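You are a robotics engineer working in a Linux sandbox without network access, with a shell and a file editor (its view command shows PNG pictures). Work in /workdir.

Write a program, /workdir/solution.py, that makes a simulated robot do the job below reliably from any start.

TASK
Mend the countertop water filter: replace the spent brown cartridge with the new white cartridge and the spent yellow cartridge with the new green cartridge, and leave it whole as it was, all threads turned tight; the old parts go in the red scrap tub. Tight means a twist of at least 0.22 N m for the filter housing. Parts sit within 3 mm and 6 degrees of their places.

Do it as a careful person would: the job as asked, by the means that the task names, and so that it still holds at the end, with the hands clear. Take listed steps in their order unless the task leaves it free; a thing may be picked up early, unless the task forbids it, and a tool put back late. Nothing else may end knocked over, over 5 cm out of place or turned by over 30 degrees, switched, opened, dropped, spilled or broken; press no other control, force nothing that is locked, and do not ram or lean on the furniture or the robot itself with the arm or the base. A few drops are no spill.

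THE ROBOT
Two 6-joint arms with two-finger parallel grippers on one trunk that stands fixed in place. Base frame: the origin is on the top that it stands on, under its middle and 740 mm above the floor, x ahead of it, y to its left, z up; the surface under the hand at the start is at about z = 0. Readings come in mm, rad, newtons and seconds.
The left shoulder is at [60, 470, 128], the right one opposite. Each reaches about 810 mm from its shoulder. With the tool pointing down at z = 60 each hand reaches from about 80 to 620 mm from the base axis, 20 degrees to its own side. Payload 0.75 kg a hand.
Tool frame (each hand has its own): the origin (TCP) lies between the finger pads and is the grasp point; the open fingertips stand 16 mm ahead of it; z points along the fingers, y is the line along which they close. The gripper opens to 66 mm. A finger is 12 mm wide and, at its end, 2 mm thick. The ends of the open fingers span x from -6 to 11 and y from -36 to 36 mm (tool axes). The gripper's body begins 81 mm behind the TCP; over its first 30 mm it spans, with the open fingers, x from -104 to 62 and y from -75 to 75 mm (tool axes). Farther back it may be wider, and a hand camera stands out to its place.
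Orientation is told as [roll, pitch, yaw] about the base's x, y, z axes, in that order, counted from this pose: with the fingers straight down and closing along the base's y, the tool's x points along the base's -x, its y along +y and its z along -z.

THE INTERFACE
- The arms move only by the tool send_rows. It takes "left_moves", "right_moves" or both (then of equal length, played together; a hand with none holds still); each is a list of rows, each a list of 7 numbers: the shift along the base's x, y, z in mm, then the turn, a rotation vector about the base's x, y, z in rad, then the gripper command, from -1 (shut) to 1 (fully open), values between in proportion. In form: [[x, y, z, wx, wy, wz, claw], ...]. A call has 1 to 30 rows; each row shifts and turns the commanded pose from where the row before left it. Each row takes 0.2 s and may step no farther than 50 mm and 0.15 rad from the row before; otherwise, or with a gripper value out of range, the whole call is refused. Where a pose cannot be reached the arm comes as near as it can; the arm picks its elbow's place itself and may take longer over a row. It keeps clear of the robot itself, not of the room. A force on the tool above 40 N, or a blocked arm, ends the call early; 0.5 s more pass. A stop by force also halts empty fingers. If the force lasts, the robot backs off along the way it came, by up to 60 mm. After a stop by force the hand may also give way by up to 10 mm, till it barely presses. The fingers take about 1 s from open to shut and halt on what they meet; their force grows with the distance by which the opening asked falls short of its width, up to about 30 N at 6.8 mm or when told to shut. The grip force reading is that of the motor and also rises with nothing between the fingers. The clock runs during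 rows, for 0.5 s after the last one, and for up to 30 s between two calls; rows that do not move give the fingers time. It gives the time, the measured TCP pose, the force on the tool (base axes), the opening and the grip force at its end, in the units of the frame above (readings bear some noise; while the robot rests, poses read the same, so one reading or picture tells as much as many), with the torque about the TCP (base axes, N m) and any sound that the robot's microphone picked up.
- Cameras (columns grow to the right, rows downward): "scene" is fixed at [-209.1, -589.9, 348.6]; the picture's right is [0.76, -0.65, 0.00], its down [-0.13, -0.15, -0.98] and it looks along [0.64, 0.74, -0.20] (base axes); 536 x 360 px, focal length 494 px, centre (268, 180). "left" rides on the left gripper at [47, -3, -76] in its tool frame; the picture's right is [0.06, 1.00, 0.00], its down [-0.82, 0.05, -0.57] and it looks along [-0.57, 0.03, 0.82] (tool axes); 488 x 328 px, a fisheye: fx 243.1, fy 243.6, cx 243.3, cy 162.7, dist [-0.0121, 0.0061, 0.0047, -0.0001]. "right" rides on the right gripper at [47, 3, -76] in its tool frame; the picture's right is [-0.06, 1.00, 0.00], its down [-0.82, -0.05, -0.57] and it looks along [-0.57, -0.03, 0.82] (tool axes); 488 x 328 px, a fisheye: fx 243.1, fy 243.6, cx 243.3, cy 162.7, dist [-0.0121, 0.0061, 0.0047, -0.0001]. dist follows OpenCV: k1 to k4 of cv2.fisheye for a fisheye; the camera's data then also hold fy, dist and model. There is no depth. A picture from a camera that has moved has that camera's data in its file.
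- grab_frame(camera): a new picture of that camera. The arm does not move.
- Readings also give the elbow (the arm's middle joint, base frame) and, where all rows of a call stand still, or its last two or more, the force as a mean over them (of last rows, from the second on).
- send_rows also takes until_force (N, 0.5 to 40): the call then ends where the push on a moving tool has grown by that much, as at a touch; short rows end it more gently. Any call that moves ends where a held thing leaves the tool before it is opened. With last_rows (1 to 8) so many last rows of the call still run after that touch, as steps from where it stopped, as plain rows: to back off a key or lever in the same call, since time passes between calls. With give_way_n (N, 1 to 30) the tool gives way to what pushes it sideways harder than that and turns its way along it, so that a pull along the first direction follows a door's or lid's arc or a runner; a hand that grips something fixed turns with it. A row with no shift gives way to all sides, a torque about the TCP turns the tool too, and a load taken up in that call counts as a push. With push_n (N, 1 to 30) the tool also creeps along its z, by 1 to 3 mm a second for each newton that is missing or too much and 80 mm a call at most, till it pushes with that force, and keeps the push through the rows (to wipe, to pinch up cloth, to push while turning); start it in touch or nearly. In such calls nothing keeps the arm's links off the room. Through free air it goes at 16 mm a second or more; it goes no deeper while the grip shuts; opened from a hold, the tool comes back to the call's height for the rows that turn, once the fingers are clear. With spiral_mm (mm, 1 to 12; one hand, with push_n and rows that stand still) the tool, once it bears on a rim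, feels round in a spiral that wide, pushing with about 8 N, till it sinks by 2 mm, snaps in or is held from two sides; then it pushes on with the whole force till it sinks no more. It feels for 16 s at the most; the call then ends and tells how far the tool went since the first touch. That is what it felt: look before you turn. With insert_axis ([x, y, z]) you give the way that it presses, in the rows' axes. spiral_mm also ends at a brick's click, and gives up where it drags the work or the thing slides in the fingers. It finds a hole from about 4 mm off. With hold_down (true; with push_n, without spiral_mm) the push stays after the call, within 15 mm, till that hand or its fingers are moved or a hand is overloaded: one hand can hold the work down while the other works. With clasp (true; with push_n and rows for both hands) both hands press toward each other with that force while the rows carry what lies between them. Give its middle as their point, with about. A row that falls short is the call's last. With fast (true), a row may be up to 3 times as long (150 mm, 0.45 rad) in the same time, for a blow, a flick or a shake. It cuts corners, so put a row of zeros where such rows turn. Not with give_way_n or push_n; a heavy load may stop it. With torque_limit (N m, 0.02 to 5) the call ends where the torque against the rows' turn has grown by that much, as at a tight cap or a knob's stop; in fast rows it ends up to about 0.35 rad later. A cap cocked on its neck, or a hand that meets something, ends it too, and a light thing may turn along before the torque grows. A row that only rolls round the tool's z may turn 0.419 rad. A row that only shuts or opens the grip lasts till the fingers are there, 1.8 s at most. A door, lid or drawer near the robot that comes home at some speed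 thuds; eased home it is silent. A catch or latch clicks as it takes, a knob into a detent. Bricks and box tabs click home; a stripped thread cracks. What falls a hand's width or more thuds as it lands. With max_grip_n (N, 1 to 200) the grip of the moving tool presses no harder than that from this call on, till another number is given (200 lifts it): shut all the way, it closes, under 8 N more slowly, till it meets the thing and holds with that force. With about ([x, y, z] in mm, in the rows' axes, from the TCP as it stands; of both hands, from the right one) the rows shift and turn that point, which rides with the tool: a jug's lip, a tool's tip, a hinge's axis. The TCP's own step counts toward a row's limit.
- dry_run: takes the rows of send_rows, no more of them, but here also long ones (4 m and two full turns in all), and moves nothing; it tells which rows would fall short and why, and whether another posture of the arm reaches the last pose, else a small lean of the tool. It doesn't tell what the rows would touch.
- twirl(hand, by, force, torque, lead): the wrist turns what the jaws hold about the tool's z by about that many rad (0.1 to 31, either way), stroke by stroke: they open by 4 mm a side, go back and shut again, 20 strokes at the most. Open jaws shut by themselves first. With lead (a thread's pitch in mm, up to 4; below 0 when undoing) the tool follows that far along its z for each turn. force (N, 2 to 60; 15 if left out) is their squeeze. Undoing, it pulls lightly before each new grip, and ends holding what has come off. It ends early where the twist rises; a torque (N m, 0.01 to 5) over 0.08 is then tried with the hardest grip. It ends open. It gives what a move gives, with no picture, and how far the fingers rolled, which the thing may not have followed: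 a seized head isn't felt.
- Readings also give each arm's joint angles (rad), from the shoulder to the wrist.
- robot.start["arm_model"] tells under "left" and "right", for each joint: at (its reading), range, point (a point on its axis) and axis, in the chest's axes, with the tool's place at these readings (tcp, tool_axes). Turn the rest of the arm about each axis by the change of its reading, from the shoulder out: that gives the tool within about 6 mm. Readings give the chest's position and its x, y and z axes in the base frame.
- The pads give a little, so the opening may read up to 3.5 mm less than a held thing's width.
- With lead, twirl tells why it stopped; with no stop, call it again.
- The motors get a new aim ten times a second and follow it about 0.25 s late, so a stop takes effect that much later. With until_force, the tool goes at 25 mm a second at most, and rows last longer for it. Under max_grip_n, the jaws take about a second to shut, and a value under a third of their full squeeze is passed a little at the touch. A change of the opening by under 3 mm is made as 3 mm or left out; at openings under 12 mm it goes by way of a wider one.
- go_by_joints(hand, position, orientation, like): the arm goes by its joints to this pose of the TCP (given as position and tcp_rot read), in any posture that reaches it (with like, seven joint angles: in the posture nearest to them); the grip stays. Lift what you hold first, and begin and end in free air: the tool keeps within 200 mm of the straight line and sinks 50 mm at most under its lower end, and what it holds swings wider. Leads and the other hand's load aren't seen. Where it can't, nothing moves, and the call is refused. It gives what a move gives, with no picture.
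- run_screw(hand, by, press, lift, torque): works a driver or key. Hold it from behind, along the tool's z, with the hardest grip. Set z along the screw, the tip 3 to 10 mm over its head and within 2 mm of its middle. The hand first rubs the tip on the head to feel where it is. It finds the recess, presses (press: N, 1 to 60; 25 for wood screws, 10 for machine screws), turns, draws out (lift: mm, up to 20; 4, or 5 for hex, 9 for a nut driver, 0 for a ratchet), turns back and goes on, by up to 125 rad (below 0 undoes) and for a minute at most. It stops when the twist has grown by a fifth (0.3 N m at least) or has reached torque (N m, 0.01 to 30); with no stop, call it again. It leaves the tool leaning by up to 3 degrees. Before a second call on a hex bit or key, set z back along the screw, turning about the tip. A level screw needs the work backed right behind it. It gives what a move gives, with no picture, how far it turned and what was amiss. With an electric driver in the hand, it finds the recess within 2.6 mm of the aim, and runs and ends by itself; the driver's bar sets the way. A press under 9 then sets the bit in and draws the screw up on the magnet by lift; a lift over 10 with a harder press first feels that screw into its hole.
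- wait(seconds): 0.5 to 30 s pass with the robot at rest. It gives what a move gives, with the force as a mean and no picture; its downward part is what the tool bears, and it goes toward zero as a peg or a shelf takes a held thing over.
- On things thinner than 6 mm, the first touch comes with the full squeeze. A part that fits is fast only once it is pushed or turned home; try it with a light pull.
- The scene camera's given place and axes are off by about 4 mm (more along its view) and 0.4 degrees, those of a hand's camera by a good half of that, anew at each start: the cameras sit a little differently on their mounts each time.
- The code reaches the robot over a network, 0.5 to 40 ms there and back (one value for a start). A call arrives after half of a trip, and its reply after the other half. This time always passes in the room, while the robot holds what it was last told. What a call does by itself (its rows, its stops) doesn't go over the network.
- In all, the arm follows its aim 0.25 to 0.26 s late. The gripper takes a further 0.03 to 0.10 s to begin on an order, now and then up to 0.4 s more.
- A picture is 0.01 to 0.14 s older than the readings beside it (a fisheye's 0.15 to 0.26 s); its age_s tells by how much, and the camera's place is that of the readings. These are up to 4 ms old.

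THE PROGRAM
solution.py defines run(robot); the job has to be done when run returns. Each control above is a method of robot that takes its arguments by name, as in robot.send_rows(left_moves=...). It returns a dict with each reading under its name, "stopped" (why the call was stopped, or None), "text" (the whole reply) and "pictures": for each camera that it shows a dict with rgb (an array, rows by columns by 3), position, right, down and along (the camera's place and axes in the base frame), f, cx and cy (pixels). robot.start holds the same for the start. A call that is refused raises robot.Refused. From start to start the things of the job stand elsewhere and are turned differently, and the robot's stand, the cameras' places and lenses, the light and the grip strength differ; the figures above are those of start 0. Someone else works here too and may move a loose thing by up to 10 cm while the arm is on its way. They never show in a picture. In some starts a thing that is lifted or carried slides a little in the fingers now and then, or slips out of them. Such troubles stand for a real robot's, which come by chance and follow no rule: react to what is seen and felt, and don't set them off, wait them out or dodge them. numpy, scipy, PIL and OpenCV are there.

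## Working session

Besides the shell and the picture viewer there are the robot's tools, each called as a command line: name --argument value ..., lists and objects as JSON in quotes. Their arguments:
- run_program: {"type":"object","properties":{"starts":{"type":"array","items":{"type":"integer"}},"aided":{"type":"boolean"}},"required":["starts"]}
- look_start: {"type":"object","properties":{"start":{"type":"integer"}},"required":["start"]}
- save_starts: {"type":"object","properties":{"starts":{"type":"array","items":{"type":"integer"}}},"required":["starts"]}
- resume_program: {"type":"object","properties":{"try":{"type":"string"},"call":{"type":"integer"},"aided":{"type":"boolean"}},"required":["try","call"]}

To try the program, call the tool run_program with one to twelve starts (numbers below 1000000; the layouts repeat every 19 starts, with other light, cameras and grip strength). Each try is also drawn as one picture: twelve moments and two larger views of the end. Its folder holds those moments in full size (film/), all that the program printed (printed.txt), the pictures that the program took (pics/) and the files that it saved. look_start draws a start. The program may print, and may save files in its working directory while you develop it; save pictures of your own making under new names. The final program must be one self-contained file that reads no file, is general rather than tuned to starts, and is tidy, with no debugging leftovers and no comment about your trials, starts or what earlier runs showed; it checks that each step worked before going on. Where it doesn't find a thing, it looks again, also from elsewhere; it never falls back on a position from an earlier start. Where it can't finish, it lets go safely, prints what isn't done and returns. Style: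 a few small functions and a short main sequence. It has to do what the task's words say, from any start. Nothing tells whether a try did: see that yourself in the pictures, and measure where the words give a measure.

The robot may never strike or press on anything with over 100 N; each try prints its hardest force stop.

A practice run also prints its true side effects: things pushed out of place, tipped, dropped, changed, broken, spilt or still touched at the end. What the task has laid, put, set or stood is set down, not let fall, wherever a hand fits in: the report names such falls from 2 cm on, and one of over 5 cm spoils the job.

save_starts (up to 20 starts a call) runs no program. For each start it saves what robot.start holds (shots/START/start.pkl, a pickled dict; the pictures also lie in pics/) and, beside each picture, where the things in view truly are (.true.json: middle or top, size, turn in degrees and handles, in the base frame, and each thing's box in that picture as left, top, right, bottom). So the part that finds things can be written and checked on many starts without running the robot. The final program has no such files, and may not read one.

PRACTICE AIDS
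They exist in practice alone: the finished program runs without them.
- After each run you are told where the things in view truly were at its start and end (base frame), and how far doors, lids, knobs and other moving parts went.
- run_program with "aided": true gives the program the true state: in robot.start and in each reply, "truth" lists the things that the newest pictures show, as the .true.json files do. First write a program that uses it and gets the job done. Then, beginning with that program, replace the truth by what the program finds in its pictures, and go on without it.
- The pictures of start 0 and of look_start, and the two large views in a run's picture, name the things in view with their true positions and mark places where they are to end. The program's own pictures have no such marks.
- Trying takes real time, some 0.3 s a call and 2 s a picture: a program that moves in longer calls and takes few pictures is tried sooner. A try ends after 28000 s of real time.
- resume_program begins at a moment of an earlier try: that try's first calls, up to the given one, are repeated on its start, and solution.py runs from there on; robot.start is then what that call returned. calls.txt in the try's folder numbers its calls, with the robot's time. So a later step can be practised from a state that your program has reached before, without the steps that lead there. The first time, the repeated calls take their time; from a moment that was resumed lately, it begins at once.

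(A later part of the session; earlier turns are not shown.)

run_program --starts '[2,10,11,12,13,14,15,17]' --aided true

```text
start 2: the program ran to its end; ended at 1488 s after 1057 calls; force stops 6, the hardest at 45 N; side effects: none; picture: runs/024_start2/film.png
truly, at the start (base frame, mm): red seal middle [200.0, 15.0, 40.0], turned -90.0 degrees; white cartridge middle [126.0, 221.0, 48.0], turned -26.0 degrees; red seal middle [200.0, -70.0, 40.0], turned -90.0 degrees; black cartridge middle [200.0, -70.0, 86.0], turned -90.0 degrees; red seal middle [200.0, -155.0, 40.0], turned -90.0 degrees; green cartridge middle [53.0, 140.0, 48.0], turned 65.0 degrees; filter housing middle [200.0, 15.0, 98.0], turned -90.0 degrees; filter housing middle [200.0, -70.0, 98.0], turned -90.0 degrees; filter housing middle [200.0, -155.0, 98.0], turned -90.0 degrees; filter spout middle [200.0, -265.0, 125.0], turned -90.0 degrees; spent brown cartridge middle [200.0, 15.0, 86.0], turned -90.0 degrees; spent yellow cartridge middle [200.0, -155.0, 86.0], turned -90.0 degrees; red scrap tub top [267.0, 238.0, 4.0], turned -96.0 degrees; leaflet middle [510.0, 76.0, 133.0], turned -88.0 degrees; seal board middle [340.0, -240.0, 13.0], turned -90.0 degrees; red scrap tub middle [267.0, 238.0, 20.0], turned -96.0 degrees
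truly, at the end (base frame, mm): red seal middle [199.0, 10.0, 40.0], turned -91.0 degrees; white cartridge middle [198.0, 10.0, 86.0], turned 32.0 degrees; red seal middle [197.0, -75.0, 40.0], turned -91.0 degrees; black cartridge middle [197.0, -75.0, 86.0], turned -91.0 degrees; red seal middle [195.0, -160.0, 40.0], turned -91.0 degrees; green cartridge middle [195.0, -160.0, 86.0], turned 112.0 degrees; filter housing middle [199.0, 10.0, 98.0], turned 14.0 degrees; filter housing middle [197.0, -75.0, 98.0], turned -91.0 degrees; filter housing middle [195.0, -160.0, 107.0], turned -105.0 degrees; filter spout middle [193.0, -269.0, 125.0], turned -91.0 degrees; spent brown cartridge middle [290.0, 234.0, 20.0], turned 169.0 degrees; spent yellow cartridge middle [251.0, 233.0, 21.0], turned 173.0 degrees; red scrap tub top [267.0, 238.0, 4.0], turned -96.0 degrees; red scrap tub middle [267.0, 238.0, 20.0], turned -96.0 degrees; seal board middle [340.0, -240.0, 13.0], turned -90.0 degrees; filter base middle [197.0, -96.0, 30.0], turned -91.0 degrees
Mishap: the left hand can't get at the yellow cartridge
Mishap: the left hand can't get at the yellow cartridge
Mishap: the left hand can't get at the yellow cartridge
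Mishap: the right arm was stopped: stopped in row 6 (right hand): the force on the tool passed its limit at 41 N (the readings are from after the stop); the commanded pose is now the measured one
Mishap: the right arm was stopped: stopped in row 2 (right hand): the force on the tool passed its limit at 44 N (the readings are from after the stop); the commanded pose is now the measured one
Mishap: the right arm was stopped: stopped in row 3 (right hand): the force on the tool passed its limit at 43 N (the readings are from after the stop); the commanded pose is now the measured one
Mishap: the right arm was stopped: stopped in row 6 (right hand): the force on the tool passed its limit at 41 N (the readings are from after the stop); the commanded pose is now the measured one
Mishap: the right arm was stopped: stopped in row 2 (right hand): the force on the tool passed its limit at 45 N (the readings are from after the stop); the commanded pose is now the measured one
Mishap: the right arm was stopped: stopped in row 3 (right hand): the force on the tool passed its limit at 42 N (the readings are from after the stop); the commanded pose is now the measured one
Mishap: the right hand has missed the housing of the yellow cartridge
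Mishap: the housing of the yellow cartridge isn't in sight
Mishap: no hand can get at the housing of the yellow cartridge
Mishap: no hand can get at the housing of the yellow cartridge
Mishap: no hand can get at the housing of the yellow cartridge
Mishap: no hand can get at the housing of the yellow cartridge
Not done: screw the housing tight over the green cartridge
calls 1057 time 1487.6 cpu 114

start 10: the program ran to its end; ended at 852 s after 530 calls; force stops 4, the hardest at 60 N; side effects: none; picture: runs/024_start10/film.png
truly, at the start (base frame, mm): red seal middle [300.0, 15.0, 40.0], turned -90.0 degrees; white cartridge middle [79.0, 61.0, 48.0], turned 50.0 degrees; red seal middle [300.0, -70.0, 40.0], turned -90.0 degrees; black cartridge middle [300.0, -70.0, 86.0], turned -90.0 degrees; red seal middle [300.0, -155.0, 40.0], turned -90.0 degrees; green cartridge middle [136.0, 136.0, 48.0], turned -40.0 degrees; filter housing middle [300.0, 15.0, 98.0], turned -90.0 degrees; filter housing middle [300.0, -70.0, 98.0], turned -90.0 degrees; filter housing middle [300.0, -155.0, 98.0], turned -90.0 degrees; filter spout middle [300.0, -265.0, 125.0], turned -90.0 degrees; spent brown cartridge middle [300.0, 15.0, 86.0], turned -90.0 degrees; spent yellow cartridge middle [300.0, -155.0, 86.0], turned -90.0 degrees; red scrap tub top [307.0, 211.0, 4.0], turned -85.0 degrees; filter base middle [300.0, -91.0, 30.0], turned -90.0 degrees; red scrap tub middle [307.0, 211.0, 20.0], turned -85.0 degrees; leaflet middle [549.0, 154.0, 133.0], turned -90.0 degrees
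truly, at the end (base frame, mm): red seal middle [300.0, 16.0, 40.0], turned -90.0 degrees; white cartridge middle [300.0, 16.0, 86.0], turned 56.0 degrees; red seal middle [301.0, -69.0, 40.0], turned -90.0 degrees; black cartridge middle [301.0, -69.0, 86.0], turned -90.0 degrees; red seal middle [301.0, -154.0, 40.0], turned -90.0 degrees; green cartridge middle [302.0, -154.0, 86.0], turned -40.0 degrees; filter housing middle [300.0, 16.0, 98.0], turned 20.0 degrees; filter housing middle [301.0, -69.0, 98.0], turned -90.0 degrees; filter housing middle [301.0, -154.0, 98.0], turned -70.0 degrees; filter spout middle [302.0, -263.0, 125.0], turned -90.0 degrees; spent brown cartridge middle [313.0, 223.0, 21.0], turned -159.0 degrees; spent yellow cartridge middle [259.0, 192.0, 21.0], turned 22.0 degrees; red scrap tub top [274.0, 209.0, 4.0], turned -69.0 degrees; red scrap tub middle [274.0, 209.0, 20.0], turned -69.0 degrees; seal board middle [440.0, -240.0, 13.0], turned -90.0 degrees; filter base middle [301.0, -90.0, 30.0], turned -90.0 degrees
Mishap: the left arm was stopped: stopped in row 10 (left hand): the force on the tool passed its limit at 60 N (the readings are from after the stop); the commanded pose is now the measured one
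Mishap: the left arm was stopped: stopped in row 14 (left hand): the force on the tool passed its limit at 48 N (the readings are from after the stop); the commanded pose is now the measured one
Mishap: the left arm was stopped: stopped in row 14 (left hand): the force on the tool passed its limit at 45 N (the readings are from after the stop); the commanded pose is now the measured one
Mishap: the left arm was stopped: stopped in row 13 (left hand): the force on the tool passed its limit at 50 N (the readings are from after the stop); the commanded pose is now the measured one
Mishap: the tub isn't where it was
Mishap: the housing of the yellow cartridge doesn't find its thread
The filter is mended.
calls 530 time 851.8 cpu 44

start 11: the program ran to its end; ended at 919 s after 524 calls; force stops 0; side effects: none; picture: runs/024_start11/film.png
truly, at the start (base frame, mm): red seal middle [300.0, 15.0, 40.0], turned -90.0 degrees; white cartridge middle [55.0, 131.0, 48.0], turned 120.0 degrees; red seal middle [300.0, -70.0, 40.0], turned -90.0 degrees; black cartridge middle [300.0, -70.0, 86.0], turned -90.0 degrees; red seal middle [300.0, -155.0, 40.0], turned -90.0 degrees; green cartridge middle [202.0, 193.0, 48.0], turned 34.0 degrees; filter housing middle [300.0, 15.0, 98.0], turned -90.0 degrees; filter housing middle [300.0, -70.0, 98.0], turned -90.0 degrees; filter housing middle [300.0, -155.0, 98.0], turned -90.0 degrees; filter spout middle [300.0, -265.0, 125.0], turned -90.0 degrees; spent brown cartridge middle [300.0, 15.0, 86.0], turned -90.0 degrees; spent yellow cartridge middle [300.0, -155.0, 86.0], turned -90.0 degrees; red scrap tub top [328.0, 207.0, 4.0], turned -84.0 degrees; red scrap tub middle [328.0, 207.0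, 20.0], turned -84.0 degrees; filter base middle [300.0, -91.0, 30.0], turned -90.0 degrees; leaflet middle [562.0, 175.0, 133.0], turned -81.0 degrees
truly, at the end (base frame, mm): red seal middle [302.0, 14.0, 40.0], turned -90.0 degrees; white cartridge middle [302.0, 14.0, 86.0], turned 129.0 degrees; red seal middle [301.0, -71.0, 40.0], turned -90.0 degrees; black cartridge middle [301.0, -71.0, 86.0], turned -90.0 degrees; red seal middle [300.0, -156.0, 40.0], turned -91.0 degrees; green cartridge middle [300.0, -156.0, 86.0], turned 48.0 degrees; filter housing middle [302.0, 14.0, 98.0], turned 152.0 degrees; filter housing middle [301.0, -71.0, 98.0], turned -90.0 degrees; filter housing middle [300.0, -156.0, 98.0], turned -163.0 degrees; filter spout middle [300.0, -265.0, 125.0], turned -90.0 degrees; spent brown cartridge middle [352.0, 216.0, 20.0], turned -176.0 degrees; spent yellow cartridge middle [312.0, 196.0, 20.0], turned 7.0 degrees; red scrap tub middle [328.0, 207.0, 20.0], turned -84.0 degrees; seal board middle [440.0, -240.0, 13.0], turned -90.0 degrees; filter base middle [301.0, -92.0, 30.0], turned -90.0 degrees; leaflet middle [562.0, 175.0, 133.0], turned -81.0 degrees
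Mishap: the left arm was stopped: stopped in row 12 (left hand): the held thing left the tool; the commanded pose is now the measured one
Mishap: the left arm was stopped: out of reach
Mishap: the white cartridge doesn't go into its socket
The filter is mended.
calls 524 time 918.9 cpu 48

start 12: the program ran to its end; ended at 2611 s after 1948 calls; force stops 0; side effects: none; picture: runs/024_start12/film.png
truly, at the start (base frame, mm): red seal middle [200.0, 15.0, 40.0], turned -90.0 degrees; white cartridge middle [67.0, 223.0, 48.0], turned -97.0 degrees; red seal middle [200.0, -70.0, 40.0], turned -90.0 degrees; black cartridge middle [200.0, -70.0, 86.0], turned -90.0 degrees; red seal middle [200.0, -155.0, 40.0], turned -90.0 degrees; green cartridge middle [78.0, 43.0, 48.0], turned 63.0 degrees; filter housing middle [200.0, 15.0, 98.0], turned -90.0 degrees; filter housing middle [200.0, -70.0, 98.0], turned -90.0 degrees; filter housing middle [200.0, -155.0, 98.0], turned -90.0 degrees; filter spout middle [200.0, -265.0, 125.0], turned -90.0 degrees; spent brown cartridge middle [200.0, 15.0, 86.0], turned -90.0 degrees; spent yellow cartridge middle [200.0, -155.0, 86.0], turned -90.0 degrees; red scrap tub top [195.0, 235.0, 4.0], turned -75.0 degrees; leaflet middle [495.0, 2.0, 133.0], turned -90.0 degrees; seal board middle [340.0, -240.0, 13.0], turned -90.0 degrees; filter base middle [200.0, -91.0, 30.0], turned -90.0 degrees
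truly, at the end (base frame, mm): red seal middle [200.0, 15.0, 40.0], turned -90.0 degrees; white cartridge middle [200.0, 15.0, 86.0], turned -112.0 degrees; red seal middle [200.0, -70.0, 40.0], turned -90.0 degrees; black cartridge middle [200.0, -70.0, 86.0], turned -90.0 degrees; red seal middle [200.0, -155.0, 40.0], turned -90.0 degrees; green cartridge middle [78.0, 43.0, 48.0], turned 63.0 degrees; filter housing middle [200.0, 15.0, 98.0], turned 22.0 degrees; filter housing middle [200.0, -70.0, 98.0], turned -90.0 degrees; filter housing middle [40.0, -156.0, 56.0], turned -97.0 degrees; filter spout middle [200.0, -265.0, 125.0], turned -90.0 degrees; spent brown cartridge middle [210.0, 247.0, 21.0], turned -164.0 degrees; spent yellow cartridge middle [87.0, -69.0, 48.0], turned -123.0 degrees; red scrap tub middle [195.0, 235.0, 20.0], turned -75.0 degrees; seal board middle [340.0, -240.0, 13.0], turned -90.0 degrees; filter base middle [200.0, -91.0, 30.0], turned -90.0 degrees
Mishap: the left hand can't get at the yellow cartridge
Mishap: the left hand can't get at the yellow cartridge
Mishap: the left hand can't get at the yellow cartridge
Mishap: the left hand can't get at the yellow cartridge
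Mishap: the left hand can't get at the yellow cartridge
Mishap: the left hand can't get at the yellow cartridge
Mishap: the left hand can't get at the yellow cartridge
Mishap: the left hand can't get at the yellow cartridge
Mishap: the left hand can't get at the yellow cartridge
Mishap: the left hand can't get at the yellow cartridge
Mishap: the left hand can't get at the yellow cartridge
Mishap: the left hand can't get at the yellow cartridge
Not done: lay the yellow cartridge in the tub; seat the green cartridge; screw the housing tight over the green cartridge
calls 1948 time 2611.4 cpu 182

start 13: the program ran to its end; ended at 725 s after 425 calls; force stops 0; side effects: none; picture: runs/024_start13/film.png
truly, at the start (base frame, mm): red seal middle [200.0, 15.0, 40.0], turned -90.0 degrees; white cartridge middle [47.0, -85.0, 48.0], turned -126.0 degrees; red seal middle [200.0, -70.0, 40.0], turned -90.0 degrees; black cartridge middle [200.0, -70.0, 86.0], turned -90.0 degrees; red seal middle [200.0, -155.0, 40.0], turned -90.0 degrees; green cartridge middle [97.0, 135.0, 48.0], turned -121.0 degrees; filter housing middle [200.0, 15.0, 98.0], turned -90.0 degrees; filter housing middle [200.0, -70.0, 98.0], turned -90.0 degrees; filter housing middle [200.0, -155.0, 98.0], turned -90.0 degrees; filter spout middle [200.0, -265.0, 125.0], turned -90.0 degrees; spent brown cartridge middle [200.0, 15.0, 86.0], turned -90.0 degrees; spent yellow cartridge middle [200.0, -155.0, 86.0], turned -90.0 degrees; red scrap tub top [280.0, 198.0, 4.0], turned -101.0 degrees; leaflet middle [517.0, 63.0, 133.0], turned -90.0 degrees; seal board middle [340.0, -240.0, 13.0], turned -90.0 degrees; red scrap tub middle [280.0, 198.0, 20.0], turned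 -101.0 degrees
truly, at the end (base frame, mm): red seal middle [200.0, 16.0, 40.0], turned -90.0 degrees; white cartridge middle [200.0, 16.0, 86.0], turned -156.0 degrees; red seal middle [200.0, -69.0, 40.0], turned -90.0 degrees; black cartridge middle [200.0, -69.0, 86.0], turned -90.0 degrees; red seal middle [200.0, -154.0, 40.0], turned -90.0 degrees; green cartridge middle [199.0, -154.0, 86.0], turned -133.0 degrees; filter housing middle [200.0, 16.0, 98.0], turned 19.0 degrees; filter housing middle [200.0, -69.0, 98.0], turned -90.0 degrees; filter housing middle [200.0, -154.0, 98.0], turned -118.0 degrees; filter spout middle [200.0, -263.0, 125.0], turned -90.0 degrees; spent brown cartridge middle [260.0, 210.0, 20.0], turned 170.0 degrees; spent yellow cartridge middle [304.0, 199.0, 20.0], turned 170.0 degrees; red scrap tub top [279.0, 198.0, 4.0], turned -102.0 degrees; seal board middle [340.0, -240.0, 13.0], turned -90.0 degrees; red scrap tub middle [279.0, 198.0, 20.0], turned -102.0 degrees; filter base middle [200.0, -90.0, 30.0], turned -90.0 degrees
The filter is mended.
calls 425 time 724.7 cpu 50

start 14: the program ran to its end; ended at 711 s after 437 calls; force stops 0; side effects: none; picture: runs/024_start14/film.png
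truly, at the start (base frame, mm): red seal middle [300.0, 15.0, 40.0], turned -90.0 degrees; white cartridge middle [143.0, 331.0, 48.0], turned 129.0 degrees; red seal middle [300.0, -70.0, 40.0], turned -90.0 degrees; black cartridge middle [300.0, -70.0, 86.0], turned -90.0 degrees; red seal middle [300.0, -155.0, 40.0], turned -90.0 degrees; green cartridge middle [142.0, -101.0, 48.0], turned 103.0 degrees; filter housing middle [300.0, 15.0, 98.0], turned -90.0 degrees; filter housing middle [300.0, -70.0, 98.0], turned -90.0 degrees; filter housing middle [300.0, -155.0, 98.0], turned -90.0 degrees; filter spout middle [300.0, -264.0, 125.0], turned -90.0 degrees; spent brown cartridge middle [300.0, 15.0, 86.0], turned -90.0 degrees; spent yellow cartridge middle [300.0, -155.0, 86.0], turned -90.0 degrees; red scrap tub top [370.0, 204.0, 4.0], turned -108.0 degrees; seal board middle [440.0, -240.0, 13.0], turned -90.0 degrees; red scrap tub middle [370.0, 204.0, 20.0], turned -108.0 degrees; filter base middle [300.0, -91.0, 30.0], turned -90.0 degrees
truly, at the end (base frame, mm): red seal middle [296.0, 13.0, 40.0], turned -89.0 degrees; white cartridge middle [296.0, 13.0, 86.0], turned 159.0 degrees; red seal middle [297.0, -72.0, 40.0], turned -89.0 degrees; black cartridge middle [297.0, -72.0, 86.0], turned -89.0 degrees; red seal middle [298.0, -157.0, 40.0], turned -89.0 degrees; green cartridge middle [297.0, -157.0, 86.0], turned 179.0 degrees; filter housing middle [296.0, 13.0, 98.0], turned 6.0 degrees; filter housing middle [297.0, -72.0, 98.0], turned -89.0 degrees; filter housing middle [298.0, -157.0, 98.0], turned -99.0 degrees; filter spout middle [299.0, -266.0, 125.0], turned -89.0 degrees; spent brown cartridge middle [336.0, 212.0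, 21.0], turned -20.0 degrees; spent yellow cartridge middle [395.0, 208.0, 21.0], turned 161.0 degrees; red scrap tub top [370.0, 204.0, 4.0], turned -106.0 degrees; red scrap tub middle [370.0, 204.0, 20.0], turned -106.0 degrees; seal board middle [440.0, -240.0, 13.0], turned -90.0 degrees; filter base middle [297.0, -93.0, 30.0], turned -89.0 degrees
The filter is mended.
calls 437 time 710.7 cpu 36

start 15: the program ran to its end; ended at 246 s after 151 calls; force stops 0; side effects: none; picture: runs/024_start15/film.png
truly, at the start (base frame, mm): red seal middle [300.0, 15.0, 40.0], turned -90.0 degrees; white cartridge middle [199.0, 36.0, 48.0], turned 21.0 degrees; red seal middle [300.0, -70.0, 40.0], turned -90.0 degrees; black cartridge middle [300.0, -70.0, 86.0], turned -90.0 degrees; red seal middle [300.0, -155.0, 40.0], turned -90.0 degrees; green cartridge middle [192.0, -100.0, 48.0], turned -179.0 degrees; filter housing middle [300.0, 15.0, 98.0], turned -90.0 degrees; filter housing middle [300.0, -70.0, 98.0], turned -90.0 degrees; filter housing middle [300.0, -155.0, 98.0], turned -90.0 degrees; filter spout middle [300.0, -265.0, 125.0], turned -90.0 degrees; spent brown cartridge middle [300.0, 15.0, 86.0], turned -90.0 degrees; spent yellow cartridge middle [300.0, -155.0, 86.0], turned -90.0 degrees; red scrap tub top [305.0, 191.0, 4.0], turned 12.0 degrees; seal board middle [440.0, -240.0, 13.0], turned -90.0 degrees; red scrap tub middle [305.0, 191.0, 20.0], turned 12.0 degrees; filter base middle [300.0, -91.0, 30.0], turned -90.0 degrees
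truly, at the end (base frame, mm): red seal middle [300.0, 15.0, 40.0], turned -90.0 degrees; white cartridge middle [199.0, 36.0, 48.0], turned 21.0 degrees; red seal middle [300.0, -70.0, 40.0], turned -90.0 degrees; black cartridge middle [300.0, -70.0, 86.0], turned -90.0 degrees; red seal middle [300.0, -155.0, 40.0], turned -90.0 degrees; green cartridge middle [192.0, -100.0, 48.0], turned -179.0 degrees; filter housing middle [128.0, 131.0, 56.0], turned 33.0 degrees; filter housing middle [300.0, -70.0, 98.0], turned -90.0 degrees; filter housing middle [300.0, -155.0, 98.0], turned -90.0 degrees; filter spout middle [300.0, -264.0, 125.0], turned -90.0 degrees; spent brown cartridge middle [12.0, 147.0, 48.0], turned -30.0 degrees; spent yellow cartridge middle [300.0, -155.0, 86.0], turned -90.0 degrees; red scrap tub top [305.0, 191.0, 4.0], turned 12.0 degrees; red scrap tub middle [305.0, 191.0, 20.0], turned 12.0 degrees; seal board middle [440.0, -240.0, 13.0], turned -90.0 degrees; filter base middle [300.0, -91.0, 30.0], turned -90.0 degrees
Mishap: there is no room to set the brown cartridge down
Mishap: there is no room to set the brown cartridge down
Mishap: there is no room to set the brown cartridge down
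Mishap: there is no room to set the brown cartridge down
Mishap: there is no room to set the brown cartridge down
Mishap: there is no room to set the brown cartridge down
Mishap: there is no room to set the brown cartridge down
Mishap: there is no room to set the brown cartridge down
Mishap: there is no room to set the brown cartridge down
Mishap: there is no room to set the brown cartridge down
Mishap: there is no room to set the brown cartridge down
Mishap: there is no room to set the brown cartridge down
Not done: lay the brown cartridge in the tub; seat the white cartridge; screw the housing tight over the white cartridge; take the housing off the yellow cartridge; lay the yellow cartridge in the tub; seat the green cartridge; screw the housing tight over the green cartridge
calls 151 time 246.2 cpu 21

start 17: the program ran to its end; ended at 554 s after 343 calls; force stops 0; side effects: none; picture: runs/024_start17/film.png
truly, at the start (base frame, mm): red seal middle [200.0, 15.0, 40.0], turned -90.0 degrees; white cartridge middle [25.0, 281.0, 48.0], turned 89.0 degrees; red seal middle [200.0, -70.0, 40.0], turned -90.0 degrees; black cartridge middle [200.0, -70.0, 86.0], turned -90.0 degrees; red seal middle [200.0, -155.0, 40.0], turned -90.0 degrees; green cartridge middle [91.0, -153.0, 48.0], turned 8.0 degrees; filter housing middle [200.0, 15.0, 98.0], turned -90.0 degrees; filter housing middle [200.0, -70.0, 98.0], turned -90.0 degrees; filter housing middle [200.0, -155.0, 98.0], turned -90.0 degrees; filter spout middle [200.0, -265.0, 125.0], turned -90.0 degrees; spent brown cartridge middle [200.0, 15.0, 86.0], turned -90.0 degrees; spent yellow cartridge middle [200.0, -155.0, 86.0], turned -90.0 degrees; red scrap tub top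 [210.0, 260.0, 4.0], turned 11.0 degrees; leaflet middle [428.0, 137.0, 133.0], turned -89.0 degrees; seal board middle [340.0, -240.0, 13.0], turned -90.0 degrees; filter base middle [200.0, -91.0, 30.0], turned -90.0 degrees
truly, at the end (base frame, mm): red seal middle [198.0, 16.0, 40.0], turned -90.0 degrees; white cartridge middle [198.0, 15.0, 86.0], turned 58.0 degrees; red seal middle [199.0, -69.0, 40.0], turned -90.0 degrees; black cartridge middle [199.0, -69.0, 86.0], turned -90.0 degrees; red seal middle [199.0, -154.0, 40.0], turned -90.0 degrees; green cartridge middle [91.0, -153.0, 48.0], turned 8.0 degrees; filter housing middle [198.0, 16.0, 98.0], turned 18.0 degrees; filter housing middle [199.0, -69.0, 98.0], turned -90.0 degrees; filter housing middle [11.0, -218.0, 56.0], turned -92.0 degrees; filter spout middle [200.0, -264.0, 125.0], turned -90.0 degrees; spent brown cartridge middle [210.0, 259.0, 21.0], turned 101.0 degrees; spent yellow cartridge middle [64.0, 114.0, 48.0], turned 0.0 degrees; red scrap tub top [210.0, 260.0, 4.0], turned 11.0 degrees; red scrap tub middle [210.0, 260.0, 20.0], turned 11.0 degrees; seal board middle [340.0, -240.0, 13.0], turned -90.0 degrees; leaflet middle [428.0, 137.0, 133.0], turned -89.0 degrees
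Mishap: there is no room to set the yellow cartridge down
Mishap: there is no room to set the yellow cartridge down
Mishap: there is no room to set the yellow cartridge down
Mishap: there is no room to set the yellow cartridge down
Mishap: there is no room to set the yellow cartridge down
Mishap: there is no room to set the yellow cartridge down
Mishap: there is no room to set the yellow cartridge down
Mishap: there is no room to set the yellow cartridge down
Mishap: there is no room to set the yellow cartridge down
Mishap: there is no room to set the yellow cartridge down
Mishap: there is no room to set the yellow cartridge down
Mishap: there is no room to set the yellow cartridge down
Not done: lay the yellow cartridge in the tub; seat the green cartridge; screw the housing tight over the green cartridge
calls 343 time 553.7 cpu 32
```

```bash
cd /workdir && f=runs/024_start2/trace.txt; n=$(grep -n 'force on the tool' $f | head -1 | cut -d: -f1); sed -n "$((n-22)),+75p" $f | grep -v ' roll \| grip \|choose\| see ' | cut -c1-200
```

```text
[839 t=1190]     track housing of the yellow cartridge est [  45.3 -154.5   56. ] tilt 0.0 err [-1.7 -1.5  0. ] truetilt 0
[840 t=1192]        line r 1 p [  44.7 -155.1  134.5] tip z 134.5 miss [-0.7 -0.6 -0.5] 0.1 F [0.3, -0.9, 3.6] T [-0.05, -0.07, -0.03] j6 1.14 gap 65.6 
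[840 t=1192]        settle r 0 p [  44.7 -155.1  134.5] tip z 134.5 miss [-0.7 -0.6 -0.5] 0.1 F [0.3, -0.9, 3.6] T [-0.05, -0.07, -0.03] j6 1.14 gap 65.6 
[841 t=1193]        line r 1 p [  45.1 -154.4   98. ] tip z 98.0 miss [-0.3  0.1  1. ] 0.2 F [0.4, 1.3, 4.8] T [-0.11, 0.0, 0.01] j6 1.15 gap 65.6 
[841 t=1193]        settle r 0 p [  45.1 -154.4   98. ] tip z 98.0 miss [-0.3  0.1  1. ] 0.2 F [0.4, 1.3, 4.8] T [-0.11, 0.0, 0.01] j6 1.15 gap 65.6 
[843 t=1196]        line r 1 p [  43.7 -154.9  136.4] tip z 39.0 miss [-0.5 -1.3 -1. ] 0.5 F [0.1, 0.1, -5.7] T [0.14, 0.04, 0.06] j6 1.15 gap 52.7 
[845 t=1198]     hold housing of the yellow cartridge 0.62 [ 4.   0.1 97.9] -1.6 gap 52.7 est [  41.6 -155.7   95. ] tilt 1.9 err [-1.4 -1.7 22. ] truetilt 0
[846 t=1201]        line r 1 p [  44.  -153.5  271.8] tip z 174.0 miss [ 0.5  0.8 -1.9] 0.1 F [1.0, -6.6, -6.2] T [0.11, -0.01, -0.06] j6 1.15 gap 52.7 
[847 t=1204]        swing r 1 p [ 200.2 -152.3  271.1] tip z 173.2  F [-2.0, -5.5, -4.0] T [-0.07, 0.11, 0.12] j6 1.20 gap 52.0 
[848 t=1205]        line r 1 p [ 199.5 -154.1  242.3] tip z 144.3 miss [-2.  -0.1 -0.7] 0.3 F [2.9, 8.1, 3.0] T [-0.11, 0.06, 0.11] j6 1.20 gap 52.0 
[850 t=1206]     hold housing of the yellow cartridge 0.74 [ 5.  -0.1 98.2] -2.3 gap 52.0 est [ 197.7 -154.2  200. ] tilt 0.9 err [-0.3  0.8 24. ] truetilt 1
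[850 t=1206]     align 1 True filter [200.8 -68. ] 0.7 fit 182/0.85 err [0.8 1. ]
[851 t=1207]        line r 1 p [ 201.9 -154.5  242.3] tip z 144.0 miss [ 0.4 -1.7  0. ] 0.2 F [2.2, 4.1, 1.2] T [-0.08, 0.11, 0.13] j6 1.22 gap 52.0 
[852 t=1208]        settle r 2 p [ 201.3 -153.5  242. ] tip z 143.7 miss [-0.6 -0.2 -0.3] 0.5 F [2.9, 4.5, 1.2] T [-0.16, -0.02, 0.06] j6 1.22 gap 52.0 
[853 t=1211]        line r 1 p [ 205.8 -152.   175.6] tip z 77.4 miss [ 7.   2.8 10.4] 1.8 F [2.9, 1.5, 17.4] T [-0.71, 0.09, 0.18] j6 1.22 gap 52.0 
[855 t=1212]     hold housing of the yellow cartridge 0.71 [  9.2  -1.1 100. ] -3.5 gap 52.0 est [ 202.8 -152.2  131.2] tilt 1.1 err [-1.2 -0.2 21.2] truetilt 0
[855 t=1212]     align 1 True filter [200.2 -68.6] 0.8 fit 106/0.88 err [0.2 0.4]
[856 t=1213]        line r 1 p [ 202.7 -153.3  172.7] tip z 72.4 miss [-1.  -1.8 -2.9] 0.9 F [0.0, -8.9, -1.4] T [0.27, 0.0, 0.05] j6 1.23 gap 52.4 
[860 t=1217]        settle r 5 p [ 202.9 -152.8  173.3] tip z 72.9 miss [-0.7 -1.1 -2.3] 0.7 F [-2.6, -13.0, 4.3] T [-0.15, 0.25, 0.04] j6 1.24 gap 52.0 
[861 t=1218]    ! send_rows stopped in row 6 (right hand): the force on the tool passed its limit at 41 N (the readings are from after the stop); the commanded pose is now the measured one stopped in 
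[861 t=1218] PRINT Mishap: the right arm was stopped: stopped in row 6 (right hand): the force on the tool passed its limit at 41 N (the readings are from after the stop); the commanded pose is now th
[861 t=1218] >> recover 
[862 t=1221]        line r 1 p [ 204.4 -149.6  250. ] tip z 149.6 miss [2.8 5.6 6.6] 1.0 F [0.5, -0.6, -4.6] T [0.07, -0.08, -0.06] j6 1.22 gap 52.4 
[862 t=1221] >> close_housing right yellow
[862 t=1221] >> put_on right housing of the yellow cartridge yellow
[864 t=1223]        swing r 1 p [ 200.5 -151.1  236. ] tip z 135.7  F [-2.3, -4.3, -1.7] T [0.08, -0.07, -0.01] j6 1.23 gap 52.4 
[866 t=1224]     hold housing of the yellow cartridge 0.72 [ 11.4  -1.4 100.6] -4.4 gap 52.4 est [ 195.6 -153.   190.9] tilt 1.6 err [-1.4  1.  17.9] truetilt 3
[866 t=1224]     align 1 True filter [200.9 -67.8] 0.9 fit 160/0.91 err [0.9 1.2]
[867 t=1225]        line r 1 p [ 207.5 -143.8  237.8] tip z 136.5 miss [ 4.8 10.8  1.6] 2.0 F [4.2, 8.5, 3.2] T [-0.18, 0.21, -0.07] j6 1.22 gap 52.4 
[868 t=1226]        line r 1 p [ 204.6 -152.6  236.3] tip z 135.1 miss [ 0.7 -1.5  0.1] 0.2 F [4.0, 8.6, 2.7] T [0.1, 0.05, 0.0] j6 1.22 gap 52.4 
[869 t=1227]        settle r 3 p [ 203.8 -151.9  236.2] tip z 135.0 miss [-0.4 -0.3  0.1] 0.1 F [1.7, 4.8, -0.3] T [-0.17, -0.03, -0.04] j6 1.22 gap 52.4 
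[870 t=1229]        line r 1 p [ 203.8 -152.   169.8] tip z 68.6 miss [-0.7 -1.2  1.6] 0.4 F [-0.3, 1.4, 9.7] T [-0.33, 0.18, 0.08] j6 1.24 gap 52.4 
[872 t=1230]     hold housing of the yellow cartridge 0.74 [ 11.3   0.3 100.7] -4.4 gap 52.4 est [ 200.1 -152.   124.5] tilt 0.4 err [-1.9  1.  17.5] truetilt 0
[872 t=1230]     align 1 True filter [201.4 -67. ] 1.2 fit 115/0.91 err [0.4 1. ]
[876 t=1234]        settle r 4 p [ 204.3 -152.3  169.8] tip z 68.4 miss [-0.3 -0.2 -0. ] 0.1 F [-3.4, -1.7, 10.2] T [-0.78, 0.32, -0.12] j6 1.24 gap 52.4 
[877 t=1236]        line r 1 p [ 203.6 -152.   169.4] tip z 68.1 miss [-0.3  2.1 14.1] 1.2 F [-6.5, -9.7, 29.3] T [-0.75, 0.29, 0.08] j6 1.24 gap 52.4 
[880 t=1239]    ! send_rows stopped in row 2 (right hand): the force on the tool passed its limit at 44 N (the readings are from after the stop); the commanded pose is now the measured one stopped in 
[880 t=1239] PRINT Mishap: the right arm was stopped: stopped in row 2 (right hand): the force on the tool passed its limit at 44 N (the readings are from after the stop); the commanded pose is now th
[880 t=1239] >> recover 
[881 t=1242]        line r 1 p [ 205.5 -151.6  249.8] tip z 148.5 miss [0.9 2.3 5.5] 0.7 F [-0.2, -2.0, -5.5] T [0.14, 0.04, -0.13] j6 1.23 gap 52.4 
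[881 t=1242] >> close_housing right yellow
[881 t=1242] >> put_on right housing of the yellow cartridge yellow
[883 t=1243]        swing r 1 p [ 203.1 -153.8  239. ] tip z 137.8  F [-3.7, -6.3, -4.3] T [0.04, -0.07, -0.16] j6 1.23 gap 52.4 
[885 t=1244]     hold housing of the yellow cartridge 0.75 [ 13.3  -1.2 100.7] -5.3 gap 52.4 est [ 198.4 -155.2  194.2] tilt 1.4 err [ 0.4  1.8 14.2] truetilt 2
[885 t=1244]     align 1 True filter [201.4 -67.3] 1.0 fit 122/0.90 err [1.4 1.7]
[886 t=1246]        line r 1 p [ 205.8 -147.9  238. ] tip z 136.5 miss [ 1.7  3.8 -1.8] 0.6 F [4.1, 6.4, 3.1] T [-0.07, 0.12, 0.11] j6 1.23 gap 52.4 
[887 t=1246]        line r 1 p [ 204.5 -152.7  237.8] tip z 136.3 miss [-0.4 -2.2 -1.9] 0.3 F [3.2, 9.2, 1.6] T [0.06, -0.09, 0.12] j6 1.23 gap 52.4 
[888 t=1247]        settle r 3 p [ 205.2 -151.   237.9] tip z 136.3 miss [ 0.3  0.4 -1.9] 0.2 F [1.2, 3.8, 0.3] T [-0.13, -0.01, 0.01] j6 1.23 gap 52.4 
[889 t=1250]        line r 1 p [ 206.1 -149.6  169.6] tip z 68.0 miss [1.5 1.6 1. ] 0.2 F [1.6, -0.6, 4.7] T [0.01, 0.16, 0.14] j6 1.25 gap 52.4 
[891 t=1251]     hold housing of the yellow cartridge 0.75 [ 13.3  -1.2 102.1] -5.6 gap 52.4 est [ 202.6 -151.   122.4] tilt 0.1 err [-0.4 -0.  12.4] truetilt 1
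[891 t=1251]     align 1 True filter [200.7 -68.5] 1.0 fit 96/0.90 err [0.7 0.5]
[892 t=1252]        line r 1 p [ 203.8 -151.6  167.9] tip z 65.0 miss [-0.   0.9 -1.4] 0.1 F [5.8, 7.8, 0.9] T [0.08, 0.02, 0.08] j6 1.26 gap 52.4 
[893 t=1253]        settle r 2 p [ 202.6 -152.4  167.8] tip z 64.9 miss [-0.7 -0.1 -1.4] 0.2 F [3.2, 3.2, -4.3] T [0.45, -0.37, 0.1] j6 1.26 gap 52.4 
[894 t=1254]        line r 1 p [ 203.  -153.2  166.1] tip z 63.1 miss [-0.1 -0.2  9.1] 0.5 F [-1.7, -0.6, 16.4] T [-1.01, 0.08, 0.01] j6 1.26 gap 52.4 
[896 t=1257]        lower r 2 p [ 202.9 -153.2  165.9] tip z 63.0  F [-3.8, -4.8, 29.9] T [-1.03, 0.06, 0.0] j6 1.26 gap 52.4 11.967967060341167
[898 t=1259]    ! send_rows stopped in row 3 (right hand): the force on the tool passed its limit at 43 N (the readings are from after the stop); the commanded pose is now the measured one stopped in 
[898 t=1259] PRINT Mishap: the right arm was stopped: stopped in row 3 (right hand): the force on the tool passed its limit at 43 N (the readings are from after the stop); the commanded pose is now th
[898 t=1259] >> recover 
[899 t=1262]        line r 1 p [ 203.2 -152.6  252.2] tip z 149.3 miss [0.3 1.6 6.3] 0.4 F [-0.7, -0.7, -5.6] T [0.07, -0.08, -0.09] j6 1.24 gap 52.0 
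[899 t=1262] >> close_housing right yellow
[899 t=1262] >> put_on right housing of the yellow cartridge yellow
[902 t=1264]     hold housing of the yellow cartridge 0.66 [ 14.4  -0.6 102.5] -6.1 gap 52.0 est [ 199.8 -152.1  203.2] tilt 1.7 err [-0.2 -0.1 18.2] truetilt 1
[902 t=1264]     align 1 True filter [200.2 -70.1] 0.7 fit 71/0.80 err [1.2 0.9]
[903 t=1265]        line r 1 p [ 201.8 -156.8  246.3] tip z 142.9 miss [-2.1 -3.1 -4.4] 0.7 F [-1.2, -6.1, -5.0] T [0.13, 0.03, -0.08] j6 1.24 gap 52.0 
[904 t=1266]        line r 1 p [ 202.2 -155.   251. ] tip z 147.6 miss [-0.2 -0.8  0.4] 0.3 F [-2.5, -8.2, -6.7] T [0.15, 0.05, 0.05] j6 1.24 gap 52.0 
[904 t=1266]        settle r 2 p [ 202.2 -155.   251. ] tip z 147.6 miss [-0.2 -0.8  0.4] 0.3 F [-2.5, -8.2, -6.7] T [0.15, 0.05, 0.05] j6 1.24 gap 52.0 
[905 t=1269]        line r 1 p [ 201.9 -155.2  173.9] tip z 70.5 miss [-1.  -0.8  3.5] 0.1 F [-0.8, 3.3, 14.0] T [-0.64, 0.13, 0.09] j6 1.26 gap 52.0 
[907 t=1270]     hold housing of the yellow cartridge 0.73 [ 15.7  -0.1 101.5] -6.8 gap 52.0 est [ 197.7 -155.3  127.3] tilt 0.7 err [-1.3  0.7 20.3] truetilt 0
[907 t=1270]     align 1 True filter [199.9 -69.8] 0.6 fit 98/0.86 err [0.9 1.2]
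[912 t=1275]        settle r 5 p [ 201.4 -155.4  173.2] tip z 70.5 miss [-1.1 -0.7 -0.8] 0.0 F [-5.3, -3.8, 15.9] T [-0.73, 0.39, 0.03] j6 1.26 gap 52.0 
```

```bash
cd /workdir && f=runs/024_start10/trace.txt; n=$(grep -n 'force on the tool' $f | head -1 | cut -d: -f1); grep ' tub ' $f | cut -c1-150 | head -5; sed -n "$((n-12)),+62p" $f | grep -v ' roll \| grip \| see ' | cut -c1-200
```

```text
[42 t=35]     tub 12 True [294.  214.   -1.5] [([307.0, 211.0, 20.0], -85.0)]
[73 t=100]     tub 12 True [298.  210.   -1.5] [([307.0, 211.0, 20.0], -85.0)]
[338 t=556]     tub 6 False [298.  210.   -1.5] [([274.0, 209.0, 20.0], -69.0)]
[379 t=611]     tub 12 True [266.  210.   -1.2] [([274.0, 209.0, 20.0], -69.0)]
[379 t=611] PRINT Mishap: the tub isn't where it was
[277 t=459]        settle l 1 p [ 262.6 -140.   140.4] tip z 140.4 miss [0.5 0.6 0.3] 0.0 F [0.4, 11.9, -0.9] T [0.02, 0.08, -0.09] j6 1.41 gap 52.5 
[278 t=460]        line l 1 p [ 288.9 -148.   121.1] tip z 121.1 miss [-3.1  0.5  3.1] 0.5 F [-2.8, 22.7, -1.4] T [0.01, -0.04, 0.11] j6 1.38 gap 52.5 
[279 t=461]        line l 1 p [ 292.4 -149.2  117.7] tip z 117.7 miss [ 0.4 -0.7 -0.3] 0.5 F [-2.7, 24.0, -2.1] T [-0.13, 0.14, -0.03] j6 1.36 gap 52.5 
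[279 t=461]        settle l 1 p [ 292.4 -149.2  117.7] tip z 117.7 miss [ 0.4 -0.7 -0.3] 0.5 F [-2.7, 24.0, -2.1] T [-0.13, 0.14, -0.03] j6 1.36 gap 52.5 
[281 t=464]        line l 1 p [ 293.2 -149.5  151.7] tip z 72.2 miss [ 1.   0.1 -5.8] 0.7 F [2.3, -17.8, -2.5] T [0.03, 0.06, 0.09] j6 1.28 gap 30.8 
[283 t=465]     hold yellow cartridge 0.79 [60.   0.1 53.6] -48.9 gap 30.8 est [ 297.2 -151.1  120. ] tilt 5.9 err [-3.8  1.9 -1. ] truetilt 2
[283 t=465]     choose left 14 2 room -1
[284 t=470]        line l 1 p [ 285.5 -130.5  303.9] tip z 227.9 miss [-0.7  0.9  1.2] 0.1 F [0.3, -0.4, -5.9] T [-0.17, 0.1, -0.08] j6 1.31 gap 30.8 
[286 t=477]        swing l 2 p [284.  185.4 273.1] tip z 244.9  F [6.0, -11.8, 3.5] T [-0.1, -0.21, 0.07] j6 -0.53 gap 30.5 
[287 t=480]        line l 1 p [283.6 183.8 109.4] tip z 81.6 miss [ 1.6 -1.3  2. ] 0.6 F [1.2, -1.1, 2.1] T [0.06, 0.01, -0.11] j6 -0.44 gap 30.5 
[289 t=481]     hold yellow cartridge 0.82 [62.4  0.3 55.5] -49.0 gap 30.5 est [280.5 217.4  96.2] tilt 70.6 err [-5.5 -1.6  2.2] truetilt 72
[290 t=484]    ! send_rows stopped in row 10 (left hand): the force on the tool passed its limit at 60 N (the readings are from after the stop); the commanded pose is now the measured one stopped in r
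[290 t=484] PRINT Mishap: the left arm was stopped: stopped in row 10 (left hand): the force on the tool passed its limit at 60 N (the readings are from after the stop); the commanded pose is now the 
[290 t=484] >> recover 
[291 t=485]        line l 1 p [287.2 182.5  83.4] tip z 51.6 miss [-0.3  0.4  0.3] 0.1 F [-2.2, 5.7, -0.6] T [-0.07, -0.06, -0.13] j6 -0.45 gap 30.5 
[291 t=485] >> discard yellow cartridge
[291 t=485]     choose left 14 3 room -0
[294 t=496]        swing l 2 p [276.8 234.7 109.5] tip z 81.9  F [4.5, -3.1, -2.5] T [-0.04, -0.06, -0.07] j6 2.11 gap 30.5 
[296 t=497]     hold yellow cartridge 0.79 [62.6  0.9 56.2] -49.0 gap 30.5 est [279.3 200.7  96.4] tilt 71.2 err [-5.7  0.7  2.4] truetilt 74
[297 t=501]    ! send_rows stopped in row 14 (left hand): the force on the tool passed its limit at 48 N (the readings are from after the stop); the commanded pose is now the measured one stopped in r
[297 t=501] PRINT Mishap: the left arm was stopped: stopped in row 14 (left hand): the force on the tool passed its limit at 48 N (the readings are from after the stop); the commanded pose is now the 
[297 t=501] >> recover 
[298 t=502]        line l 1 p [280.7 230.3  70.4] tip z 43.5 miss [ 4.8 -0.6  3.5] 0.9 F [0.1, -0.1, -7.8] T [-0.06, -0.08, 0.01] j6 1.99 gap 30.5 
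[298 t=502] >> discard yellow cartridge
[298 t=502]     choose left 14 3 room -0
[300 t=504]        line l 1 p [277.  231.4  81.6] tip z 54.8 miss [-3.7  2.9 -6. ] 0.7 F [0.5, 1.1, -6.8] T [-0.07, -0.08, -0.07] j6 2.02 gap 30.5 
[301 t=505]        swing l 1 p [276.7 232.6 108.4] tip z 80.4  F [-1.6, -0.2, -7.1] T [-0.05, -0.08, -0.01] j6 2.09 gap 30.5 
[303 t=506]     hold yellow cartridge 0.77 [63.2  0.8 56.6] -49.1 gap 30.5 est [279.1 197.7  95.2] tilt 71.6 err [-5.9  0.7  1.2] truetilt 74
[304 t=510]    ! send_rows stopped in row 14 (left hand): the force on the tool passed its limit at 45 N (the readings are from after the stop); the commanded pose is now the measured one stopped in r
[304 t=510] PRINT Mishap: the left arm was stopped: stopped in row 14 (left hand): the force on the tool passed its limit at 45 N (the readings are from after the stop); the commanded pose is now the 
[304 t=510] >> recover 
[305 t=512]        line l 1 p [278.6 225.1  69.3] tip z 44.3 miss [ 2.6 -1.6  4.3] 1.0 F [-0.5, -0.2, -7.6] T [-0.03, -0.11, -0.02] j6 1.95 gap 30.5 
[305 t=512] >> discard yellow cartridge
[305 t=512]     choose left 14 3 room 0
[307 t=514]        line l 1 p [275.5 224.7  81.3] tip z 56.2 miss [-3.2  1.1 -4.7] 1.2 F [-0.3, 0.1, -8.1] T [-0.03, -0.1, -0.02] j6 2.00 gap 30.5 
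[308 t=515]        swing l 1 p [278.3 235.7 109.3] tip z 80.7  F [-1.3, -0.3, -6.7] T [-0.01, -0.04, -0.02] j6 2.11 gap 30.5 
[310 t=516]     hold yellow cartridge 0.75 [67.   0.5 50.8] -54.3 gap 30.5 est [281.6 200.9  98.6] tilt 76.5 err [-5.4  0.9  3.6] truetilt 74
[311 t=519]    ! send_rows stopped in row 13 (left hand): the force on the tool passed its limit at 50 N (the readings are from after the stop); the commanded pose is now the measured one stopped in r
[311 t=519] PRINT Mishap: the left arm was stopped: stopped in row 13 (left hand): the force on the tool passed its limit at 50 N (the readings are from after the stop); the commanded pose is now the 
[311 t=519] >> recover 
[312 t=520]        line l 1 p [284.2 230.9  63.6] tip z 45.1 miss [ 4.  -2.3  5.1] 1.0 F [-0.7, 1.3, -7.1] T [0.0, -0.06, -0.04] j6 1.95 gap 30.5 
[312 t=520] >> discard yellow cartridge
[312 t=520]     choose left 14 2 room 1
[314 t=523]        line l 1 p [281.2 232.4 115.5] tip z 96.4 miss [-3.   1.7 -4.8] 0.9 F [0.7, -1.3, -5.7] T [0.11, 0.04, 0.06] j6 2.09 gap 30.5 
[316 t=533]        swing l 2 p [280.5 181.6 125.7] tip z 96.7  F [-5.2, 9.3, -3.0] T [-0.09, -0.05, 0.11] j6 -0.47 gap 30.5 
[317 t=534]        line l 1 p [282.5 181.6 108.7] tip z 79.3 miss [ 0.7 -0.3 -0.3] 0.1 F [2.3, -0.3, 2.8] T [-0.02, 0.15, -0.05] j6 -0.46 gap 30.5 
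[319 t=535]     hold yellow cartridge 0.79 [66.9  0.7 50.6] -54.3 gap 30.5 est [279.8 215.2  94.8] tilt 71.0 err [-5.2  0.2  3.8] truetilt 69
[319 t=535] >> search tub
[320 t=541]        swing l 1 p [269.1 237.9 280. ] tip z 230.2  F [0.0, -1.0, -5.4] T [0.02, -0.11, -0.13] j6 0.82 gap 30.5 
[323 t=543]     hold yellow cartridge 0.81 [66.4  0.5 51.8] -54.2 gap 30.5 est [273.9 210.6 258.2] tilt 54.4 err [-7.1 -1.4  3.2] truetilt 52
[326 t=546]     hold yellow cartridge 0.81 [66.1  0.5 52. ] -54.1 gap 30.5 est [248.7 219.4 258.3] tilt 54.8 err [-7.3 -0.6  2.3] truetilt 53
[329 t=548]     hold yellow cartridge 0.81 [65.8  0.5 52.3] -53.9 gap 30.5 est [243.2 246.8 259.3] tilt 54.0 err [-6.8 -0.2  3.3] truetilt 52
[332 t=551]     hold yellow cartridge 0.77 [67.2  0.5 53.8] -53.8 gap 30.5 est [263.1 265.5 257.5] tilt 53.0 err [-6.9  1.5  1.5] truetilt 51
[335 t=554]     hold yellow cartridge 0.72 [66.7  0.8 54.3] -53.6 gap 30.5 est [291.1 257.1 257.1] tilt 52.8 err [-4.9  0.1  1.1] truetilt 51
[338 t=556]     hold yellow cartridge 0.82 [63.9  0.7 54.3] -53.1 gap 30.5 est [294.5 229.9 258.5] tilt 53.1 err [-8.5 -1.1  1.5] truetilt 52
[338 t=556]     slab red 0.32
```

```bash
cd /workdir && cat t7.py; cat bh.py | head -60; grep -n 'hold housing' runs/024_start2/trace.txt | cut -c1-170 | head -12
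```

```text
from off import *
r=Run(sys.argv[1]); ims=[]
for c in map(int,sys.argv[2:]):
    w,v=r.at(c); held=[a.held for a in w.arms if a.held]
    if v.arm.held: measure_hold(v,v.arm.held)
    im=draw(v,w,held,scale=1.3); cv2.putText(im,str(c),(5,20),0,0.7,(255,255,0),2); ims.append(im)
    print(c,[(t['name'][:8],t['centre'],t['tilt']) for t in v.truth if 'centre' in t and ('housing' in t['name'] or 'white' in t['name']) ])
sheet(ims,2)
from off import *
import core,os
def load():
    if os.path.exists('bh.pkl'): return pickle.load(open('bh.pkl','rb'))
    out=[]
    for d in sorted(glob.glob('runs/01[348]_*')):
        r=Run(d); first=None
        for sn in r.looks:
            h=sn['held'][sn['side']=='right']
            if not h: first=None; continue
            w,v=r.at(sn['call']); t=v.arm.held
            if first is None or first[0]!=h: first=(h,t.in_hand)
            T=[x for x in v.truth or [] if (t.colour or 'housing') in x['name'] and 'centre' in x]
            if not T or len([o for o in out if o[0]==d[5:] and o[4].name==h])>5: continue
            T=min(T,key=lambda x:norm(x['centre']-v.arm.pose()[1])); v.arm.robot=None; v.rgb=v.rgb.astype(np.uint8)
            out.append((d[5:],sn['call'],v,first[1],t,T))
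    pickle.dump(out,open('bh.pkl','wb')); return out
def perturb(h,ang,dz,dx):
    foot,axis=h; piv=foot-axis*(foot@axis); a=rot(np.array([0,ang,0]))@axis
    return piv+np.cross([0,1,0],axis)*dx+a*(foot@axis+dz),a
def job(i):
    d,c,v,h,t,T=DATA[i]; v.rgb=v.rgb.astype(np.float32); v.maps={}; rng=np.random.default_rng(i); res=[]
    for k in range(3):
        t.in_hand=h if k==0 else perturb(h,rng.choice([-1,1])*rng.uniform(.04,.2),rng.uniform(-8,4),rng.uniform(-2,2))
        s=core.measure_hold(v,t); res.append((s,*t.in_hand,np.degrees(np.arccos(np.clip(t.axis[2],-1,1)))))
    v.maps={}; return res
if __name__=='__main__':
    from multiprocessing import Pool
    DATA=load(); kinds=sys.argv[1].split(','); idx=[i for i,x in enumerate(DATA) if (x[4].colour or 'housing') in kinds]
    R=Pool(2).map(job,idx); pickle.dump((idx,R),open('bh_res.pkl','wb'))
    for kind in kinds:
        sel=[(DATA[i],r) for i,r in zip(idx,R) if (DATA[i][4].colour or 'housing')==kind]
        off=np.array([norm(r[0][1]-x[3][0]) for x,r in sel]); e=np.array([norm((r[k][1]-r[0][1])[:2]) for x,r in sel for k in (1,2)])
        print(kind,len(sel),'min score %.2f'%min(r[0][0] for x,r in sel),'moved>5:',[(x[0][4:],x[1],int(o),round(r[0][3]),x[5]['tilt']) for (x,r),o in zip(sel,off) if o>5][:7],'| recover >1.5: %.2f >3: %.2f'%((e>1.5).mean(),(e>3).mean()))
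73:[101 t=167]     hold housing of the brown cartridge 0.75 [ 0.2 -0.6 95.4] -0.6 gap 53.0 est [200.2  17.5 210.8] tilt 0.2 err [ 1.2  0.5 -0.2] truetilt 1
78:[105 t=177]     hold housing of the brown cartridge 0.70 [ 0.3  0.1 95.9] -0.9 gap 53.0 est [129.1 133.   98.4] tilt 0.8 err [-0.9 -1.  -0.6] truetilt 1
163:[183 t=279]     hold housing of the brown cartridge 0.71 [ 0.9 -0.5 96.8] -0.0 gap 53.0 est [128.2 136.2  94.2] tilt 0.9 err [-2.8 -0.8  1.2] truetilt 1
168:[188 t=286]     hold housing of the brown cartridge 0.69 [-0.2 -0.6 96.9] 0.2 gap 52.4 est [201.8  14.2 200.9] tilt 0.3 err [-1.2  0.2  0.9] truetilt 1
174:[193 t=293]     hold housing of the brown cartridge 0.81 [ 0.6 -0.3 96.7] -0.2 gap 52.4 est [197.3  18.  124.3] tilt 0.3 err [-1.7 -0.   1.3] truetilt 1
234:[248 t=408]     hold housing of the yellow cartridge 0.70 [ 2.6 -0.6 95.1] -1.0 gap 52.4 est [ 201.2 -151.6  206. ] tilt 0.3 err [ 2.2  1.4 -0. ] truetilt 1
240:[254 t=426]     hold housing of the yellow cartridge 0.69 [ 3.   0.6 94.7] -1.2 gap 52.4 est [  46.4 -156.4   96.1] tilt 0.2 err [-0.6 -1.4  1.1] truetilt 1
1001:[845 t=1198]     hold housing of the yellow cartridge 0.62 [ 4.   0.1 97.9] -1.6 gap 52.7 est [  41.6 -155.7   95. ] tilt 1.9 err [-1.4 -1.7 22. ] truetilt 0
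1006:[850 t=1206]     hold housing of the yellow cartridge 0.74 [ 5.  -0.1 98.2] -2.3 gap 52.0 est [ 197.7 -154.2  200. ] tilt 0.9 err [-0.3  0.8 24. ] truetilt 1
1011:[855 t=1212]     hold housing of the yellow cartridge 0.71 [  9.2  -1.1 100. ] -3.5 gap 52.0 est [ 202.8 -152.2  131.2] tilt 1.1 err [-1.2 -0.2 21.2] truetilt 0
1023:[866 t=1224]     hold housing of the yellow cartridge 0.72 [ 11.4  -1.4 100.6] -4.4 gap 52.4 est [ 195.6 -153.   190.9] tilt 1.6 err [-1.4  1.  17.9] truetilt 3
1029:[872 t=1230]     hold housing of the yellow cartridge 0.74 [ 11.3   0.3 100.7] -4.4 gap 52.4 est [ 200.1 -152.   124.5] tilt 0.4 err [-1.9  1.  17.5] truetilt 0
```

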